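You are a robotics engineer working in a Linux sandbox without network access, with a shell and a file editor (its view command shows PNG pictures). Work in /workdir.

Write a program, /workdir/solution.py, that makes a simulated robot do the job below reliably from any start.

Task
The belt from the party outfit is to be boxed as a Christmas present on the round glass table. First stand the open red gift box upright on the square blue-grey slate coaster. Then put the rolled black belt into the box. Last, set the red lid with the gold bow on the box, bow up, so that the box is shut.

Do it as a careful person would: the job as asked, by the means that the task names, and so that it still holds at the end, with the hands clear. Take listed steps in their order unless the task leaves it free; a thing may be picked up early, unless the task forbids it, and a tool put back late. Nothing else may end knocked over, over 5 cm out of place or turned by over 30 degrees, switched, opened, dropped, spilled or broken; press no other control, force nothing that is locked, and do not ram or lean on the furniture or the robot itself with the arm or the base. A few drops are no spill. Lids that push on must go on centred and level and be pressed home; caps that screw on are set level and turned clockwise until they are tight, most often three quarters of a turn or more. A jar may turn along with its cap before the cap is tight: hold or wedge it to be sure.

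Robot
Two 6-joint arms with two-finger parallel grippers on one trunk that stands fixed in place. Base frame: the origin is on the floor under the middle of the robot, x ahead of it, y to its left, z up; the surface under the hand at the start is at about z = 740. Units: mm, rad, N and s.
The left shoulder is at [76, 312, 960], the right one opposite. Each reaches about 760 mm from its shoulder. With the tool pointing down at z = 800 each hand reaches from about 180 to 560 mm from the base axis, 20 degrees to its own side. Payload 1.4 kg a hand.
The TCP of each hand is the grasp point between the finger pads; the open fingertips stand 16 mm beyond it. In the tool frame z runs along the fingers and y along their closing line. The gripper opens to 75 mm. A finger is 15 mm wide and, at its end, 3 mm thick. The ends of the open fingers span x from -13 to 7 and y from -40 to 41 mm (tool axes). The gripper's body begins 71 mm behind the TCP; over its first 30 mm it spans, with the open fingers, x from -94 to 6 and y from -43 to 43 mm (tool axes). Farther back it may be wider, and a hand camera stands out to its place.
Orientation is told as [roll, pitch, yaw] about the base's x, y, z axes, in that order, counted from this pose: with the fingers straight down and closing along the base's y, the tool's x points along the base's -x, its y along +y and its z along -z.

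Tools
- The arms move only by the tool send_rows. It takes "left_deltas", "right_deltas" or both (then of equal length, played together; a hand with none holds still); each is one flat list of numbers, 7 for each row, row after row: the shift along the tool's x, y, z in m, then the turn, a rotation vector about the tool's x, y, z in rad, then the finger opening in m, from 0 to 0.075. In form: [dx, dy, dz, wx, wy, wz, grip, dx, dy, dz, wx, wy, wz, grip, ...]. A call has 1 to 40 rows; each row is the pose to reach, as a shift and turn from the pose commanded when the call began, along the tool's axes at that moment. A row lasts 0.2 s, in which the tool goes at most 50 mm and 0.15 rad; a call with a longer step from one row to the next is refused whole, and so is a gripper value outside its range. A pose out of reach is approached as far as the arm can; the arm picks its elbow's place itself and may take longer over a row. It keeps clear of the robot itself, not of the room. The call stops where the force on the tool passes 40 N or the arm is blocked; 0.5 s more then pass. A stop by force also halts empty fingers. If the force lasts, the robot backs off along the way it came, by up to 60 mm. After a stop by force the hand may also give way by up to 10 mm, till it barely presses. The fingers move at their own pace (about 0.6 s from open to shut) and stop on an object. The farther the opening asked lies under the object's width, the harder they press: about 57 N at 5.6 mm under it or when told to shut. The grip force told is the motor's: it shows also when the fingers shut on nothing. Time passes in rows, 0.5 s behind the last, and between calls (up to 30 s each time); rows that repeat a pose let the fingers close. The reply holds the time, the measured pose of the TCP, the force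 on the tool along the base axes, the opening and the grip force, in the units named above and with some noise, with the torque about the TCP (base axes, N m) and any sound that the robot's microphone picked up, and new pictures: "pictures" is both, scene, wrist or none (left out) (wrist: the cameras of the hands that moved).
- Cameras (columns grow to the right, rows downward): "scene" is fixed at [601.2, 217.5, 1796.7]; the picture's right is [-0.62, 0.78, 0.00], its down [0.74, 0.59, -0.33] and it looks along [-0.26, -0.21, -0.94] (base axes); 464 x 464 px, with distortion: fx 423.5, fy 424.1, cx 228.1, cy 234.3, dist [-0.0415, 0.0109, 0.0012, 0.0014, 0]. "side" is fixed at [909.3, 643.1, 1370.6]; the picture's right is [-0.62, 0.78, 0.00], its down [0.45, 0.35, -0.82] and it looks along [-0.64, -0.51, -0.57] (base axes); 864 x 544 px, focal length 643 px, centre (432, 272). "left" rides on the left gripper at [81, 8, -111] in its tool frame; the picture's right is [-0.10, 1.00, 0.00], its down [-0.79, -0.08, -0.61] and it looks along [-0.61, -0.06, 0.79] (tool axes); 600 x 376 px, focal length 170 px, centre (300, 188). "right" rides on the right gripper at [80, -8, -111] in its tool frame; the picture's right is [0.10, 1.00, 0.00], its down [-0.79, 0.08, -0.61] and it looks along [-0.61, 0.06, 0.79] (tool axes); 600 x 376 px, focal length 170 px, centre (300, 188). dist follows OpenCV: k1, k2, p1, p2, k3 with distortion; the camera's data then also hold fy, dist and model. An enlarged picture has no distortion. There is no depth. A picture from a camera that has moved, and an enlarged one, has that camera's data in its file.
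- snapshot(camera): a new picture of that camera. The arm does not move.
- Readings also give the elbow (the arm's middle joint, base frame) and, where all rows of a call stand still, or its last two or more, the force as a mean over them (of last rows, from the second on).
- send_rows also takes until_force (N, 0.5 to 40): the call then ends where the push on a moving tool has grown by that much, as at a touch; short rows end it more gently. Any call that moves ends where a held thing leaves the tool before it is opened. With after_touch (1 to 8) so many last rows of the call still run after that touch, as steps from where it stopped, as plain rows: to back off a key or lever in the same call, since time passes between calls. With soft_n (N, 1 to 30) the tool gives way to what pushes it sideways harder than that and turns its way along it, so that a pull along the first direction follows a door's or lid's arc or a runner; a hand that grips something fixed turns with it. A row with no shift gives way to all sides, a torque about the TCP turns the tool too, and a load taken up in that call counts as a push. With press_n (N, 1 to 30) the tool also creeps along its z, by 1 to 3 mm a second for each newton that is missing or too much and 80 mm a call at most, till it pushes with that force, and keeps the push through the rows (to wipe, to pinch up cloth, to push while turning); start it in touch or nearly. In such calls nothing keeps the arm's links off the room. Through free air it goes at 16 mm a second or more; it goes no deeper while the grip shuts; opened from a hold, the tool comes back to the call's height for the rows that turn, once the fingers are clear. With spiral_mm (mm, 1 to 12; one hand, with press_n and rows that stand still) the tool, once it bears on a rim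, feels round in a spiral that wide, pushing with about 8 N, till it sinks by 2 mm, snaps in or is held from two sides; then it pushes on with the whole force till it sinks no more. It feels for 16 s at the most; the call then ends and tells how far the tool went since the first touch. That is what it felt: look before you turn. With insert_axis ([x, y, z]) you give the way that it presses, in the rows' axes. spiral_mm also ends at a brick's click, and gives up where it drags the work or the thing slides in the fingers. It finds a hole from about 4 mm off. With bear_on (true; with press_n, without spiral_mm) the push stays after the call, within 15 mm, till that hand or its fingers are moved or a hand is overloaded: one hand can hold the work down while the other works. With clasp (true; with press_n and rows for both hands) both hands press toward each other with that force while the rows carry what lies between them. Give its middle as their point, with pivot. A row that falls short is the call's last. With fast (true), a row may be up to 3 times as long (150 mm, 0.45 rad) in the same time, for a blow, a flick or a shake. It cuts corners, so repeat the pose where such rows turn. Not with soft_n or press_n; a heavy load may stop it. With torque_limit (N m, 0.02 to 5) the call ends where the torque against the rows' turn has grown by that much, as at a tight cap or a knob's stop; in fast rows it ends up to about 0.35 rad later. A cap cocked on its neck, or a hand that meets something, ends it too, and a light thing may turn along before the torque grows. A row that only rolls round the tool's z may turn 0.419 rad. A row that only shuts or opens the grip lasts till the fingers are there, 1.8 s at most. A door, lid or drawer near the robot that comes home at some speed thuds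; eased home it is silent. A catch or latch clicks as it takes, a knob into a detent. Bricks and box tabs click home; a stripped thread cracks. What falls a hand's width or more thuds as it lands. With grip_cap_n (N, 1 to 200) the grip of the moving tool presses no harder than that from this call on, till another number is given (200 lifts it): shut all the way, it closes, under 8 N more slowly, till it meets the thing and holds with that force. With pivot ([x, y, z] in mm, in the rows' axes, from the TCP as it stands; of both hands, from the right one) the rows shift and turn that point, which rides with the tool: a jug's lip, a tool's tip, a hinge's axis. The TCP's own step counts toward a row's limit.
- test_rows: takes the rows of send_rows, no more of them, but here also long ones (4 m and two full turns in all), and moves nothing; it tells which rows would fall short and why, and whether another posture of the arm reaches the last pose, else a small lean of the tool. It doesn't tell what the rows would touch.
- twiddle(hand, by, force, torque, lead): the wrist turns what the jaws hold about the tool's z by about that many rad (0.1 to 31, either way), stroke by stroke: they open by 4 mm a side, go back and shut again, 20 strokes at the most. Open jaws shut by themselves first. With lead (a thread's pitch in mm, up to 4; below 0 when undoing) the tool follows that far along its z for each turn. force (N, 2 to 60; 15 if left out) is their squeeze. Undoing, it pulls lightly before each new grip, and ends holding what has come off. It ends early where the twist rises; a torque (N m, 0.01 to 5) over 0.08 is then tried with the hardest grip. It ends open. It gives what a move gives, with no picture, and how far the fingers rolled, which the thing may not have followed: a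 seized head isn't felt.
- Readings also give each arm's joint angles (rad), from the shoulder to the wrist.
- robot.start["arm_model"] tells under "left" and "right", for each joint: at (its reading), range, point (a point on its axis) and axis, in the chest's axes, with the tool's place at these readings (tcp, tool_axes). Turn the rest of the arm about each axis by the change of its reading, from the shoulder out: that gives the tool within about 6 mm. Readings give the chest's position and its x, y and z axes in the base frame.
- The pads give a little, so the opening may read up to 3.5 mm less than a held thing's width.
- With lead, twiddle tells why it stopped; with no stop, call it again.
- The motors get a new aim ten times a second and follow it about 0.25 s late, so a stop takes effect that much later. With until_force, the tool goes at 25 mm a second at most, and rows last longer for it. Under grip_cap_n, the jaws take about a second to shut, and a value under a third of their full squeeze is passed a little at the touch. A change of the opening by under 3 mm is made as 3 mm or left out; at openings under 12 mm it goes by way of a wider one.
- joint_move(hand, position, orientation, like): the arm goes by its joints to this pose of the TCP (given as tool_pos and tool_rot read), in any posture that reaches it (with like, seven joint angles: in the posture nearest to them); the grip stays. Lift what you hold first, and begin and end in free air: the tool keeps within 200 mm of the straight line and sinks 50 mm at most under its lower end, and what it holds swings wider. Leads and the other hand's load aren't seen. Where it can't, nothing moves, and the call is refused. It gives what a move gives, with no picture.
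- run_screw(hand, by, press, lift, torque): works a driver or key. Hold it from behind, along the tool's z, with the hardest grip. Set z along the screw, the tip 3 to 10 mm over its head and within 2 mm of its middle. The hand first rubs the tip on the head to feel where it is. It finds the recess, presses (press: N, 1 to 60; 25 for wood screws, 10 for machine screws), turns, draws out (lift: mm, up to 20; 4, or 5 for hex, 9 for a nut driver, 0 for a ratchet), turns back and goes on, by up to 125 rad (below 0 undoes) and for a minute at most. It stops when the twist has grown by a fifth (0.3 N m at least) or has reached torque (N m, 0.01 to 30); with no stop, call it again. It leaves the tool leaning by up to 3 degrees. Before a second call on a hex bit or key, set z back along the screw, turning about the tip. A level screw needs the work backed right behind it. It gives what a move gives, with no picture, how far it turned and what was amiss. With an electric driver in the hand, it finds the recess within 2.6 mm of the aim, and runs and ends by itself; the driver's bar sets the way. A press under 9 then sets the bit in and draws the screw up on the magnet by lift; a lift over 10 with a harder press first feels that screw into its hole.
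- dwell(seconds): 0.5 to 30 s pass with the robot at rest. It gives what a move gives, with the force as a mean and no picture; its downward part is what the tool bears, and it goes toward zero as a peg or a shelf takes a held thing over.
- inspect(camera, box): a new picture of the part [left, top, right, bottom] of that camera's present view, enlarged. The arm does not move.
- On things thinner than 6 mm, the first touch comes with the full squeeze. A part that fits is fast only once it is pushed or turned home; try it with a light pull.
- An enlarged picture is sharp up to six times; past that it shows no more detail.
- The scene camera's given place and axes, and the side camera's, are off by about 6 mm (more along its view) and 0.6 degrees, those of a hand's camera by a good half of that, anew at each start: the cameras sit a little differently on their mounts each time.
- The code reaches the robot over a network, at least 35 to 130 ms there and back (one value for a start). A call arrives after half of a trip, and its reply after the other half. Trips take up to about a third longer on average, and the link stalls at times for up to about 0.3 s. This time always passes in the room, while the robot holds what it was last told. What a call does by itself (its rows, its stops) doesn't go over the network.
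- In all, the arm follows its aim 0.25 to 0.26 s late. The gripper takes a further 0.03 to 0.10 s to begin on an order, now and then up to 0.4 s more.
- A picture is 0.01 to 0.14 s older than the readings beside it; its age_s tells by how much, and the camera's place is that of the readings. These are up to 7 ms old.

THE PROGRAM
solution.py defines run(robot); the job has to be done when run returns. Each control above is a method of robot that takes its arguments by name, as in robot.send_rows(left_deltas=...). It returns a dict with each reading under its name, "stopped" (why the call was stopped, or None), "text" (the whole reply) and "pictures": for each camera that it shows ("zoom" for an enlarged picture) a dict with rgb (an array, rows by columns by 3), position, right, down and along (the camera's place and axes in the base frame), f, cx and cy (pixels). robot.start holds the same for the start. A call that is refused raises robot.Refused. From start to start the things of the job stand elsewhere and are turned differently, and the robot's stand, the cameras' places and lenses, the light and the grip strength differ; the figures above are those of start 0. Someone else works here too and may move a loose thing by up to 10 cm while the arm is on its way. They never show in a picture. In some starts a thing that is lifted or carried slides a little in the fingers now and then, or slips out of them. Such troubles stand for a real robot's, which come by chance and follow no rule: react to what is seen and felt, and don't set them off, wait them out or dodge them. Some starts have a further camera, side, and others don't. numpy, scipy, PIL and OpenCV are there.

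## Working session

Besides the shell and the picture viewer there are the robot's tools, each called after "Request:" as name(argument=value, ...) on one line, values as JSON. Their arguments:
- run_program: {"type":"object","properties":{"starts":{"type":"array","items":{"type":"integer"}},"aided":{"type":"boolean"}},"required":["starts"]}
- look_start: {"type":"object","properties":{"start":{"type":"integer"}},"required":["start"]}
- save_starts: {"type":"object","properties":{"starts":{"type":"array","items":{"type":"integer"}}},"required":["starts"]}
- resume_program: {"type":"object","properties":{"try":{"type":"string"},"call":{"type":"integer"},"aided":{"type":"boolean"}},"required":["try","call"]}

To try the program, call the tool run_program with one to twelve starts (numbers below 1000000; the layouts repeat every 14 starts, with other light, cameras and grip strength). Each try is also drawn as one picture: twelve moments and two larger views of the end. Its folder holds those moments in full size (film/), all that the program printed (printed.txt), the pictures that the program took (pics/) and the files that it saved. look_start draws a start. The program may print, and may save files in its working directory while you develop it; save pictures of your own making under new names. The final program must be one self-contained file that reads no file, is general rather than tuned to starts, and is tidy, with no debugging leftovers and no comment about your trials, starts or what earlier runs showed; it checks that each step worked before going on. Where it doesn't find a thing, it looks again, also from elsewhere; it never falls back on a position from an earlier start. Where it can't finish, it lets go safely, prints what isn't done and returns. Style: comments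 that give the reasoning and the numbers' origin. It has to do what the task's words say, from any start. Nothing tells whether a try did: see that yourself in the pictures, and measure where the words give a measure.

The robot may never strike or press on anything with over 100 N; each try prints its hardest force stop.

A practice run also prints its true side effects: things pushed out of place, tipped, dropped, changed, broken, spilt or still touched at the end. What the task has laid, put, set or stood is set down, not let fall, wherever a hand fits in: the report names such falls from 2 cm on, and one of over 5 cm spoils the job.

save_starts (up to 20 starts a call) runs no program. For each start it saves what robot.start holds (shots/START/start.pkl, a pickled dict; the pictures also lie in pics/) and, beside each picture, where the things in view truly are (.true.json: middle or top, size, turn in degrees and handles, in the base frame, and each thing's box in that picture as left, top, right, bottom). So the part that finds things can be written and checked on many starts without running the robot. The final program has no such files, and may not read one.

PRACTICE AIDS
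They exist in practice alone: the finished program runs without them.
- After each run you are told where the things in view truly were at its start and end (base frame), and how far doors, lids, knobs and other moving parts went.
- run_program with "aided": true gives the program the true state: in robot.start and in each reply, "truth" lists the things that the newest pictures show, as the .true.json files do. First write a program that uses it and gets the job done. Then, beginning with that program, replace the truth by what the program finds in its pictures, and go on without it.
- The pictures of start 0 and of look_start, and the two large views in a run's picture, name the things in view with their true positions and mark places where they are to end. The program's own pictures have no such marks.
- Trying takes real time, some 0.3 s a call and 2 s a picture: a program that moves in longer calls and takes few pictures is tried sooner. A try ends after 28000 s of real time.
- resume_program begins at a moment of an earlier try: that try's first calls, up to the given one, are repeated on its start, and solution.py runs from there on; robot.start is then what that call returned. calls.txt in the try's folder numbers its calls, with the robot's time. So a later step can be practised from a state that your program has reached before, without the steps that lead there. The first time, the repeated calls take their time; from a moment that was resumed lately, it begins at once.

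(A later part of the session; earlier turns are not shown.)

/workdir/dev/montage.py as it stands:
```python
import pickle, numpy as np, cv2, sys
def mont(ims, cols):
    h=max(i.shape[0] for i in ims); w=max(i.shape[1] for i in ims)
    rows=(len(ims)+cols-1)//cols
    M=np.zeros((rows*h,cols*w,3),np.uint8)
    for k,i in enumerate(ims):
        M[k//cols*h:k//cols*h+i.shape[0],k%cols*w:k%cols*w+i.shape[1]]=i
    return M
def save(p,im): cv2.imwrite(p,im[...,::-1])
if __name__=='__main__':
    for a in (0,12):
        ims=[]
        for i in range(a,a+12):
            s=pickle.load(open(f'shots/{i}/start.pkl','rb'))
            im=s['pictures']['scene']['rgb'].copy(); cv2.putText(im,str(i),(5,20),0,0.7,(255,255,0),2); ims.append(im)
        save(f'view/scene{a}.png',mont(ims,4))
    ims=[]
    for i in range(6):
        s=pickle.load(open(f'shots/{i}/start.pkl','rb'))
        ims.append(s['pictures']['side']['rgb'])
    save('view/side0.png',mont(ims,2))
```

```bash
cd /workdir && for d in runs/023*; do echo "== $d"; grep -n -B2 -A1 "left the tool" $d/log.txt | cut -c1-260; grep -n "!! moved" $d/log.txt | cut -c1-200; done; cat dev/lib.py dev/sh.py
```

```text
== runs/023_start10
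65:   !! moved 52 belt [378.0, -206.0, 759.0] [428.0, -233.0, 759.0] yaw -47.0 -46.0 tilt 1 [[188.0, 453.0, 976.0], [191.0, -440.0, 991.0]]
== runs/023_start11
35:   !! moved 26 box [548.0, 157.0, 788.0] [578.0, 220.0, 789.0] yaw -104.0 -104.0 tilt 0 [[190.0, 440.0, 990.0], [190.0, -441.0, 992.0]]
== runs/023_start12
== runs/023_start13
29:   !! moved 19 box [675.0, 183.0, 788.0] [637.0, 133.0, 789.0] yaw -84.0 -85.0 tilt 0 [[190.0, 441.0, 989.0], [190.0, -440.0, 992.0]]
== runs/023_start14
== runs/023_start15
29:   !! moved 19 box [549.0, 232.0, 788.0] [549.0, 138.0, 789.0] yaw 158.0 159.0 tilt 0 [[191.0, 439.0, 992.0], [190.0, -440.0, 990.0]]
== runs/023_start16
== runs/023_start3
72- 60 go r err [-7.4 -0.6 -5.6] 1.8 F[ 0.5 -0.5 -6.6]
73- 61 check_load d [ 0.3 -0.  -0.1] [ 0.1 -0.2  0.4] w33.5 | bel:188of197 [ 406.8 -259.9  759.3] y73.9 t1.2 true [406.0, -243.0, 776.0] y72.0 t1 foot 756.0
74:   !! 62 stopped in row 11 (right hand): the held thing left the tool; the commanded pose is now the measured one ["right joints allow a turn about the tool's z of: [2.443, -1.745]", 'stopped in row 11 (right hand): the held thing left the tool; the command
75: 62 go SETBACK the right arm was stopped (stopped in row 11 (right hand): the held thing left the tool; the commanded pose is now the measured one) | bel:188of197
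76:Setback: the right arm was stopped (stopped in row 11 (right hand): the held thing left the tool; the commanded pose is now the measured one).
77- 64 go r err [-0.7 -0.3 -2.7] 0.4 F[-0.1 -0.5 -2.3]
== runs/023_start5
== runs/023_start7
109:   !! moved 96 lid [624.0, 31.0, 766.0] [551.0, 57.0, 766.0] yaw -180.0 180.0 tilt 0 [[605.0, 33.0, 851.0], [167.0, -424.0, 992.0]]
== runs/023_start8
164-142 go r err [-1.6 -0.8 -8.5] 0.6 F[ 4.1  3.1 -3. ]
165-143 check_load d [ 0.2 -0.3  0. ] [-0.  -0.  -0.1] w16.8 | lid:110of140 [653.1  -1.3 756.5] y7.9 t0.9 true [653.0, -5.0, 781.0] y-171.0 t1 foot 754.0
166:   !! 144 stopped in row 11 (right hand): the held thing left the tool; the commanded pose is now the measured one ["right joints allow a turn about the tool's z of: [1.92, -2.094]", 'stopped in row 11 (right hand): the held thing left the tool; the comman
167:144 go SETBACK the right arm was stopped (stopped in row 11 (right hand): the held thing left the tool; the commanded pose is now the measured one) | lid:110of140
168:Setback: the right arm was stopped (stopped in row 11 (right hand): the held thing left the tool; the commanded pose is now the measured one).
169-146 go r err [-1.4 -1.1 -8.9] 0.8 F[-3.7 -3.5 -3.6]
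29:   !! moved 19 box [682.0, 201.0, 788.0] [737.0, 213.0, 789.0] yaw -56.0 -56.0 tilt 0 [[189.0, 441.0, 990.0], [189.0, -440.0, 991.0]]
== runs/023_start9
104:   !! moved 91 lid [578.0, -28.0, 766.0] [497.0, -17.0, 766.0] yaw -52.0 -51.0 tilt 0 [[191.0, 452.0, 987.0], [190.0, -439.0, 991.0]]
import glob,pickle,sys,os,time,json
for _f in sorted(glob.glob('/workdir/src/[a-y]_*.py')): exec(compile(open(_f).read(),_f,'exec'))
sys.path.insert(0,'/workdir/dev')
from montage import mont,save
np.set_printoptions(precision=2,suppress=True,linewidth=170)
NAMES={'gift box':'box','gift box lid':'lid','slate coaster':'coaster','rolled belt':'belt'}
def truth_thing(t):
    T=pose([*t['centre'][:2],t['foot_top_z'][0]],about_z(t['yaw']*DEG))
    if t['name']=='rolled belt': T=T@pose([-17,0,0]); T[2,3]=round((T[2,3]+1)/4)*4
    return Thing(NAMES[t['name']],T)
def layout(i):
    s=pickle.load(open(f'/workdir/shots/{i}/start.pkl','rb')); th={}
    for f in glob.glob(f'/workdir/shots/{i}/pics/*.true.json'):
        th.update({NAMES[t['name']]:truth_thing(t) for t in json.load(open(f))['things'] if 'centre' in t and t['name'] in NAMES})
    return s,th
def draw(view,things,k=1):
    im=view.rgb.copy(); im[view.blind>0,2]=im[view.blind>0,2]*.7+70
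    im=cv2.resize(im.astype(np.uint8),None,fx=k,fy=k,interpolation=cv2.INTER_CUBIC).copy()
    for t in things:
        for p in [p for e in edge_samples(view,t,things) for p in e[2]]: cv2.circle(im,(int((p[0]*k-.5)*16),int((p[1]*k-.5)*16)),12,(0,255,0) if t.kind!='lid' else (0,255,255),-1,cv2.LINE_AA,4)
    return im
import sys,os; sys.path.insert(0,'/workdir/dev')
from montage import *
ims=[]
for f in sys.argv[2:]:
    i=cv2.imread(f)[...,::-1].copy(); cv2.putText(i,os.path.basename(f)[:-4],(4,14),0,0.5,(0,255,0),1); ims.append(i)
save('/workdir/view/z.png',mont(ims,int(sys.argv[1])))
```

```bash
cd /workdir && python3 - <<'E'
import glob,re,numpy as np,collections
S=collections.defaultdict(list)
for f in glob.glob('runs/02[123]*/log.txt'):
    cur=None
    for l in open(f):
        m=re.match(r'\s*\d+ choose (\w+)',l)
        if m: cur=m.group(1)
        m=re.match(r'\s*(\d+) (sight|check_load|watch_load) (.*)',l)
        if m and cur:
            for k,v in re.findall(r'(box|bel|lid):([\dof/]+)',l):
                if k!=cur[:3]: continue
                p=[tuple(map(int,x.split('of'))) for x in v.split('/')]
                a,b=(p[-1] if m.group(2)!='watch_load' else np.sum(p,0))
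                S[m.group(2),k].append((round(a/max(b,25),2),b,f[5:16]+':'+m.group(1)))
for k,v in S.items():
    v.sort(); print(k,len(v),'median',v[len(v)//2][0],[(a,int(b),c) for a,b,c in v[:7]])
E
```

```text
('sight', 'box') 43 median 0.95 [(0.04, 230, '023_start15:21'), (0.05, 198, '023_start11:28'), (0.37, 227, '023_start8/:21'), (0.41, 138, '023_start13:21'), (0.53, 165, '023_start12:21'), (0.69, 178, '023_start8/:32'), (0.83, 228, '021_start4/:20')]
('check_load', 'box') 57 median 0.96 [(0.41, 44, '023_start8/:47'), (0.83, 180, '023_start9/:31'), (0.85, 180, '023_start9/:29'), (0.87, 179, '021_start4/:29'), (0.88, 179, '021_start4/:27'), (0.88, 180, '023_start7/:33'), (0.89, 122, '023_start8/:74')]
('watch_load', 'box') 36 median 0.96 [(np.float64(0.85), 275, '021_start3/:37'), (np.float64(0.85), 279, '023_start3/:40'), (np.float64(0.87), 268, '023_start3/:34'), (np.float64(0.9), 270, '021_start3/:32'), (np.float64(0.91), 335, '021_start1/:34'), (np.float64(0.93), 340, '021_start1/:30'), (np.float64(0.93), 420, '023_start7/:42')]
('sight', 'bel') 98 median 0.91 [(0.17, 263, '023_start10:54'), (0.51, 247, '023_start10:67'), (0.54, 257, '023_start10:64'), (0.77, 140, '023_start9/:81'), (0.82, 175, '023_start12:78'), (0.83, 172, '021_start3/:68'), (0.83, 172, '021_start6/:73')]
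('check_load', 'bel') 94 median 0.91 [(0.52, 223, '023_start16:65'), (0.6, 226, '021_start2/:73'), (0.6, 226, '021_start4/:74'), (0.68, 228, '021_start5/:72'), (0.72, 192, '021_start6/:78'), (0.75, 196, '021_start3/:73'), (0.82, 195, '021_start1/:71')]
('sight', 'lid') 73 median 0.86 [(0.05, 178, '023_start7/:98'), (0.19, 140, '023_start9/:93'), (0.61, 172, '023_start3/:148'), (0.62, 105, '021_start5/:193'), (0.62, 108, '021_start5/:240'), (0.62, 116, '021_start5/:264'), (0.64, 175, '021_start5/:230')]
('check_load', 'lid') 95 median 0.85 [(0.49, 118, '023_start16:125'), (0.64, 170, '021_start5/:140'), (0.65, 170, '021_start5/:258'), (0.66, 168, '021_start5/:142'), (0.66, 170, '021_start5/:260'), (0.67, 169, '021_start5/:189'), (0.67, 169, '021_start5/:234')]
('watch_load', 'lid') 122 median 0.81 [(np.float64(0.55), 212, '021_start5/:284'), (np.float64(0.55), 277, '021_start5/:293'), (np.float64(0.62), 277, '021_start5/:205'), (np.float64(0.63), 214, '021_start5/:287'), (np.float64(0.63), 228, '021_start5/:290'), (np.float64(0.63), 281, '021_start5/:202'), (np.float64(0.65), 296, '021_start5/:278')]
```

```bash
cd /workdir && python3 dev/sh.py 3 runs/023_start8/o044.jpg runs/023_start8/o047.jpg runs/023_start3/o130.jpg runs/023_start12/o115.jpg runs/023_start12/o116.jpg runs/023_start16/o065.jpg; sed -n 45,62p runs/023_start8/log.txt | cut -c1-230; grep -n "^ *11[0-9] " runs/023_start12/log.txt | cut -c1-250;  grep -n "^ *6[3-9] " runs/023_start16/log.txt | cut -c1-250; grep -n "^ *12[3-9] " runs/023_start16/log.txt | cut -c1-250
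```

```text
 30 go l err [-0.6  0.4 -0.4] 0.4 F[-2.2  0.7  1.5]
 32 sight l dE [-0.1  9.6  2.7] 3.2 E [-0.1  9.6  2.7] [ 2.2 -1.5 -1.9] | lid:151of181/82of113 box:107of178/123of178 sp [0.8 0.8 0.3 0.1 0.1 0.2]
 32 choose box left c1.4 pitch 60 m0.40/0.44 skew 0 seat [387.1 247.8 744. ] y149.2 t0.0
 33 go l err [-2.3 -0.5 -3.5] 0.5 F[-4.2 -0.5  2.2]
 35 sight l dE [-0.1 -0.  -0.4] 0.2 E [-0.2  9.6  2.3] [ 2.2 -1.5 -1.7] | lid:169of190/83of94 box:47of47/47of47 sp [0.7 0.7 0.3 0.1 0.2 0.2]
 36 go l err [ 1.5 -0.6  2.7] 0.3 F[-5.8  0.4 -0.5]
 37 go l err [2.2 0.5 1.3] 0.3 F[-3.2  0.7 -0.6]
 38 go l err [ 1.6 -0.5  1.1] 0.3 F[ 2.5  0.  -0.2]
 39 go l err [-0.2  1.5 -3.9] 0.2 F[-5.6  0.2 -1.3]
 40 go l err [ 0.8 -0.2  3.5] 0.2 F[-0.4  0.5  1.5]
 41 grip l to 0.0 w2.1 z825.7
 42 check_load d [0.6 0.  0.2] [ 0.2 -0.1 -0. ] w2.1 | box:43of43 [741.3 212.8 740.6] y33.5 t0.4 true [737.0, 213.0, 789.0] y-56.0 t0 foot 740.0
 43 go l err [ -5.6   0.3 -16.3] 2.0 F[-7.7 -0.6 -1.9]
 44 check_load d [-0.2  0.   0. ] [0.  0.1 0.3] w2.1 | box:44of44 [732.5 213.1 747.5] y33.8 t2.3 true [730.0, 213.0, 795.0] y-56.0 t2 foot 743.0
 46 go l err [ 0.8 -0.7  1. ] 0.7 F[-0.8  2.6  0.7]
 47 check_load SETBACK the box does not sit in the fingers as it should | box:18of44
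Setback: the box does not sit in the fingers as it should.
 49 go l err [-2.6  0.8 -4.2] 1.2 F[-10.7   0.6   0. ]
122:110 check_load d [-0.  -0.3 -2. ] [-0.1  0.3  7.4] w15.1 | lid:148of169 [ 536.5 -158.3  739.4] y102.3 t0.1 true [525.0, -152.0, 766.0] y-78.0 t0 foot 740.0
123:111 go r err [-2.6 -1.9 -5.6] 0.8 F[-5.3 -0.7 -2.7]
124:112 check_load d [ 0.  -0.1 -0. ] [0. 0. 0.] w15.1 | lid:149of169 box:6of6 [ 533.3 -160.5  758.7] y102.1 t0.7 true [523.0, -153.0, 785.0] y-78.0 t1 foot 757.0
125:113 go r err [-0.2  0.4 -1.4] 0.5 F[-1.2 -2.5  0.2]
126:114 check_load d [ 0.6  0.2 -0.2] [-0.4  0.3 -0.2] w15.1 | lid:127of167 box:0of57 [387.2 117.  875.8] y51.0 t8.7 true [383.0, 109.0, 895.0] y-129.0 t11 foot 853.0
127:116 watch_load SETBACK the box is not where it should be | lid:52of90/120of143 box:63of108/4of31
129:117 go r err [ 0.2 -0.3 -0.3] 0.6 F[-8.1 -0.9 -1.2]
130:118 go r err [ 0.3 -1.   3. ] 0.4 F[-0.1  0.2  1.4]
131:119 grip r to 50.0 w50.1 z791.9
75: 63 check_load d [-2.7 -2.9  0.3] [-0.2 -0.4 -0.7] w36.7 | bel:213of228 [ 477.7 -218.   740. ] y-114.0 t0.4 true [467.0, -237.0, 759.0] y-114.0 t1 foot 739.0
76: 64 go r err [-7.6 -1.  -9.7] 1.6 F[ 1.   0.5 -3.8]
77: 65 check_load d [ 3.  -1.5  1. ] [-0.7  1.   2.9] w36.7 | bel:116of223 [ 466.6 -221.1  756.5] y-111.2 t2.3 true [458.0, -238.0, 774.0] y-114.0 t2 foot 751.0
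78: 66 go r err [-3.7 -4.8 -7.8] 1.7 F[1.5 0.2 0.3]
79: 67 check_load d [-2.5  1.3 -0.9] [ 0.5 -1.  -2.8] w36.7 | bel:200of228 box:0of71 [462.8  61.1 847. ] y-98.7 t2.4 true [457.0, 39.0, 865.0] y-98.0 t3 foot 843.0
80: 69 sight r dE [ 1.5 -3.6 -0.8] 0.4 E [ 6.2  0.3 -3.7] [1.7 0.9 0.8] | lid:145of182/122of157 box:103of173/154of175 bel:143of179/184of215 sp [0.9 1.5 0.3 0.2 0.1 0.3]
136:123 go r err [-1.5  0.9  0.1] 0.5 F[ 3.4  3.3 -1.6]
137:124 go r err [-1.6  0.9  3.7] 0.6 F[-1.8 -1.2  3.4]
138:125 check_load d [ 0.2 -0.   0.4] [ 0.  -0.1 -0.6] w15.1 | lid:58of118 box:0of11 [465.4  53.6 816.1] y40.6 t0.6 true [462.0, 51.0, 842.0] y-139.0 t0 foot 815.0
139:126 grip r to 50.0 w50.1 z866.7
140:127 go r err [-0.6 -1.3 -3.5] 0.4 F[-3.2 -3.4 -1.9]
141:128 track True lid [465.9  54.6 816.7] y41.2 t1.1 true [462.0, 51.0, 841.0] y-139.0 t0 foot 815.0 | lid:132of154
142:129 go r err [-0.2  0.8  0.1] 0.2 F[ 1.7  0.7 -3.7]
```

View /workdir/view/z.png

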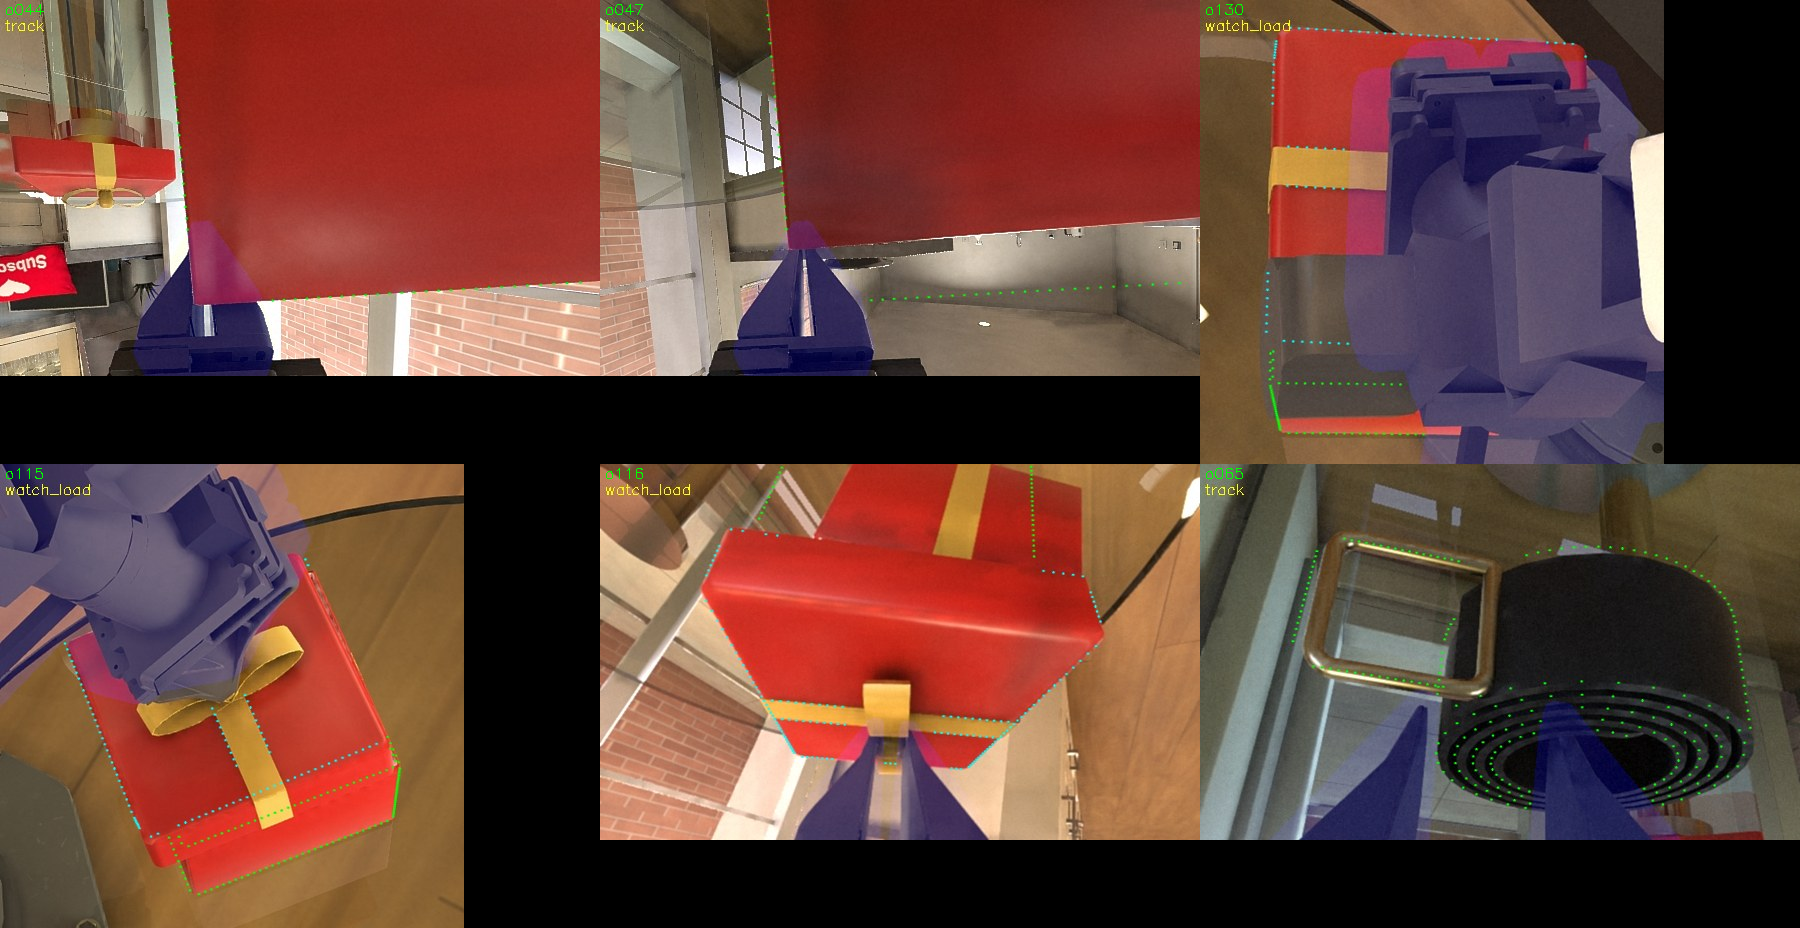

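```bash
cd /workdir && ls runs/023_start3/pics | tail -40 | tr '\n' ' '; grep -n "^ *1[23][0-9] " runs/023_start3/log.txt | cut -c1-250; ls runs/023_start3/film; sed -n 128,134p runs/023_start3/calls.txt | cut -c1-200
```

```text
151_zoom.json 151_zoom.png 158_left.json 158_left.png 163_zoom.json 163_zoom.png 164_zoom.json 164_zoom.png 167_right.json 167_right.png 168_zoom.json 168_zoom.png 170_right.json 170_right.png 171_zoom.json 171_zoom.png 178_zoom.json 178_zoom.png 181_zoom.json 181_zoom.png 184_zoom.json 184_zoom.png 185_zoom.json 185_zoom.png 186_zoom.json 186_zoom.png 192_zoom.json 192_zoom.png 193_zoom.json 193_zoom.png 195_zoom.json 195_zoom.png 196_zoom.json 196_zoom.png 202_zoom.json 202_zoom.png 205_right.json 205_right.png 209_zoom.json 209_zoom.png 135:120 go l err [2.7 0.3 2.2] 0.3 F[ 9.9 -5.8 -1.2]
136:121 go l err [ 0.6 -0.9 -0.1] 0.1 F[ 1.5 -0.8 -1.1]
137:122 go l err [-0.7 -0.  -2.5] 0.2 F[-2.4  0.7  2. ]
138:123 grip l to 0.0 w16.6 z783.3
139:124 check_load d [-1.3 -0.4  4. ] [0.1 0.3 2.2] w16.6 | lid:132of142 [643.3 -90.9 740.1] y121.9 t0.4 true [640.0, -93.0, 766.0] y122.0 t0 foot 740.0
140:125 go l err [ -3.6   1.9 -18.1] 1.5 F[ 1.2 -0.2 -2.7]
141:126 check_load d [-0.1  0.   0.2] [ 0.   0.1 -0.1] w16.6 | lid:134of142 [638.8 -88.5 747. ] y121.8 t1.5 true [636.0, -91.0, 771.0] y121.0 t2 foot 743.0
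142:128 go l err [ 0.8  0.3 -3.2] 0.5 F[0.  0.4 2.9]
143:129 check_load d [ 0.3  0.5 -0.1] [ 0.2 -0.1 -1.2] w16.4 | lid:135of141 box:18of60 [295.2 -17.  874. ] y47.7 t8.9 true [287.0, -21.0, 903.0] y49.0 t9 foot 862.0
144:131 watch_load SETBACK the box is not where it should be | lid:57of74/134of139 box:25of65/39of60
146:133 go l err [-1.1 -1.7 -4.2] 0.6 F[-14.8   6.4   2.4]
147:134 go l err [ 2.3 -0.6  3.9] 0.5 F[ 3.9 -2.8  0.4]
148:135 grip l to 50.0 w50.4 z784.3
149:136 go l err [ -0.7   1.6 -12.8] 0.9 F[-6.2  2.5 -1.2]
150:137 track True lid [646.7 -90.8 740.2] y110.6 t0.2 true [642.0, -95.0, 766.0] y110.0 t0 foot 740.0 | lid:160of190
151:138 go l err [-1.3  1.1 -7.6] 0.8 F[11.3 -6.4 -3.3]
152:139 go l err [ 3.  -1.7 10.7] 0.9 F[ 6.6 -4.3 -0.7]
00_0s.png
01_8s.png
02_19s.png
03_40s.png
04_60s.png
05_83s.png
06_94s.png
07_119s.png
08_146s.png
09_178s.png
10_214s.png
11_239s.png
128 159.6 s send_rows
129 159.7 s inspect
130 159.8 s inspect
131 159.8 s inspect
132 168.6 s send_rows
133 169.7 s send_rows
134 172.0 s send_rows
```

```bash
cd /workdir && python3 dev/sh.py 3 runs/023_start3/pics/185_zoom.png runs/023_start3/pics/186_zoom.png runs/023_start3/o131.jpg runs/023_start3/pics/163_zoom.png runs/023_start3/pics/164_zoom.png  runs/023_start3/film/08_146s.png; ls runs/023_start3/pics/*.png | sed -n 40,70p | tr '\n' ' '
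```

```text
runs/023_start3/pics/076_zoom.png runs/023_start3/pics/077_zoom.png runs/023_start3/pics/078_zoom.png runs/023_start3/pics/082_right.png runs/023_start3/pics/083_zoom.png runs/023_start3/pics/085_right.png runs/023_start3/pics/086_zoom.png runs/023_start3/pics/095_zoom.png runs/023_start3/pics/097_zoom.png runs/023_start3/pics/101_zoom.png runs/023_start3/pics/102_right.png runs/023_start3/pics/103_zoom.png runs/023_start3/pics/108_zoom.png runs/023_start3/pics/109_right.png runs/023_start3/pics/110_zoom.png runs/023_start3/pics/116_zoom.png runs/023_start3/pics/117_right.png runs/023_start3/pics/118_zoom.png runs/023_start3/pics/123_right.png runs/023_start3/pics/127_zoom.png runs/023_start3/pics/128_zoom.png runs/023_start3/pics/129_zoom.png runs/023_start3/pics/132_left.png runs/023_start3/pics/133_zoom.png runs/023_start3/pics/135_left.png runs/023_start3/pics/136_zoom.png runs/023_start3/pics/143_zoom.png runs/023_start3/pics/145_zoom.png runs/023_start3/pics/149_zoom.png runs/023_start3/pics/150_zoom.png runs/023_start3/pics/151_zoom.png 
```

View /workdir/view/z.png

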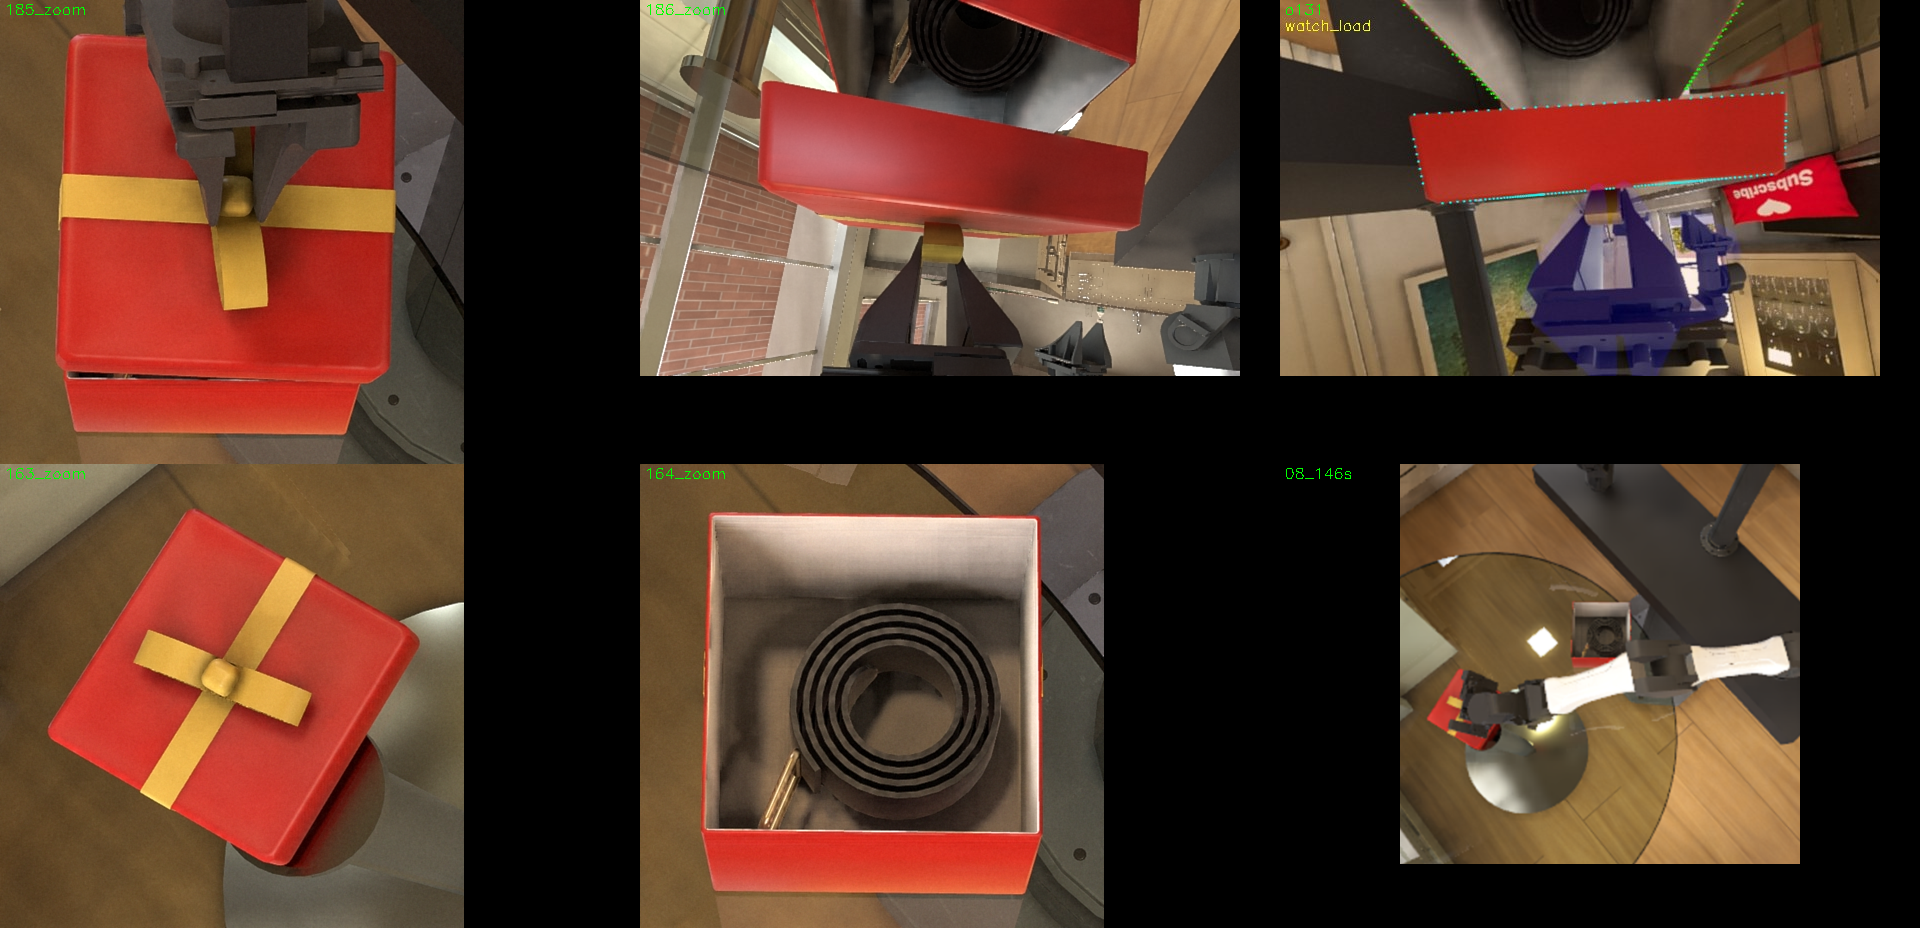

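```bash
cd /workdir && python3 -c "
import cv2
i=cv2.imread('runs/023_start3/pics/150_zoom.png'); g=(255*(i/255.)**0.6).astype('uint8'); cv2.imwrite('view/z.png',cv2.resize(g,None,fx=2,fy=2,interpolation=cv2.INTER_CUBIC))"
```

```text
(no output)
```

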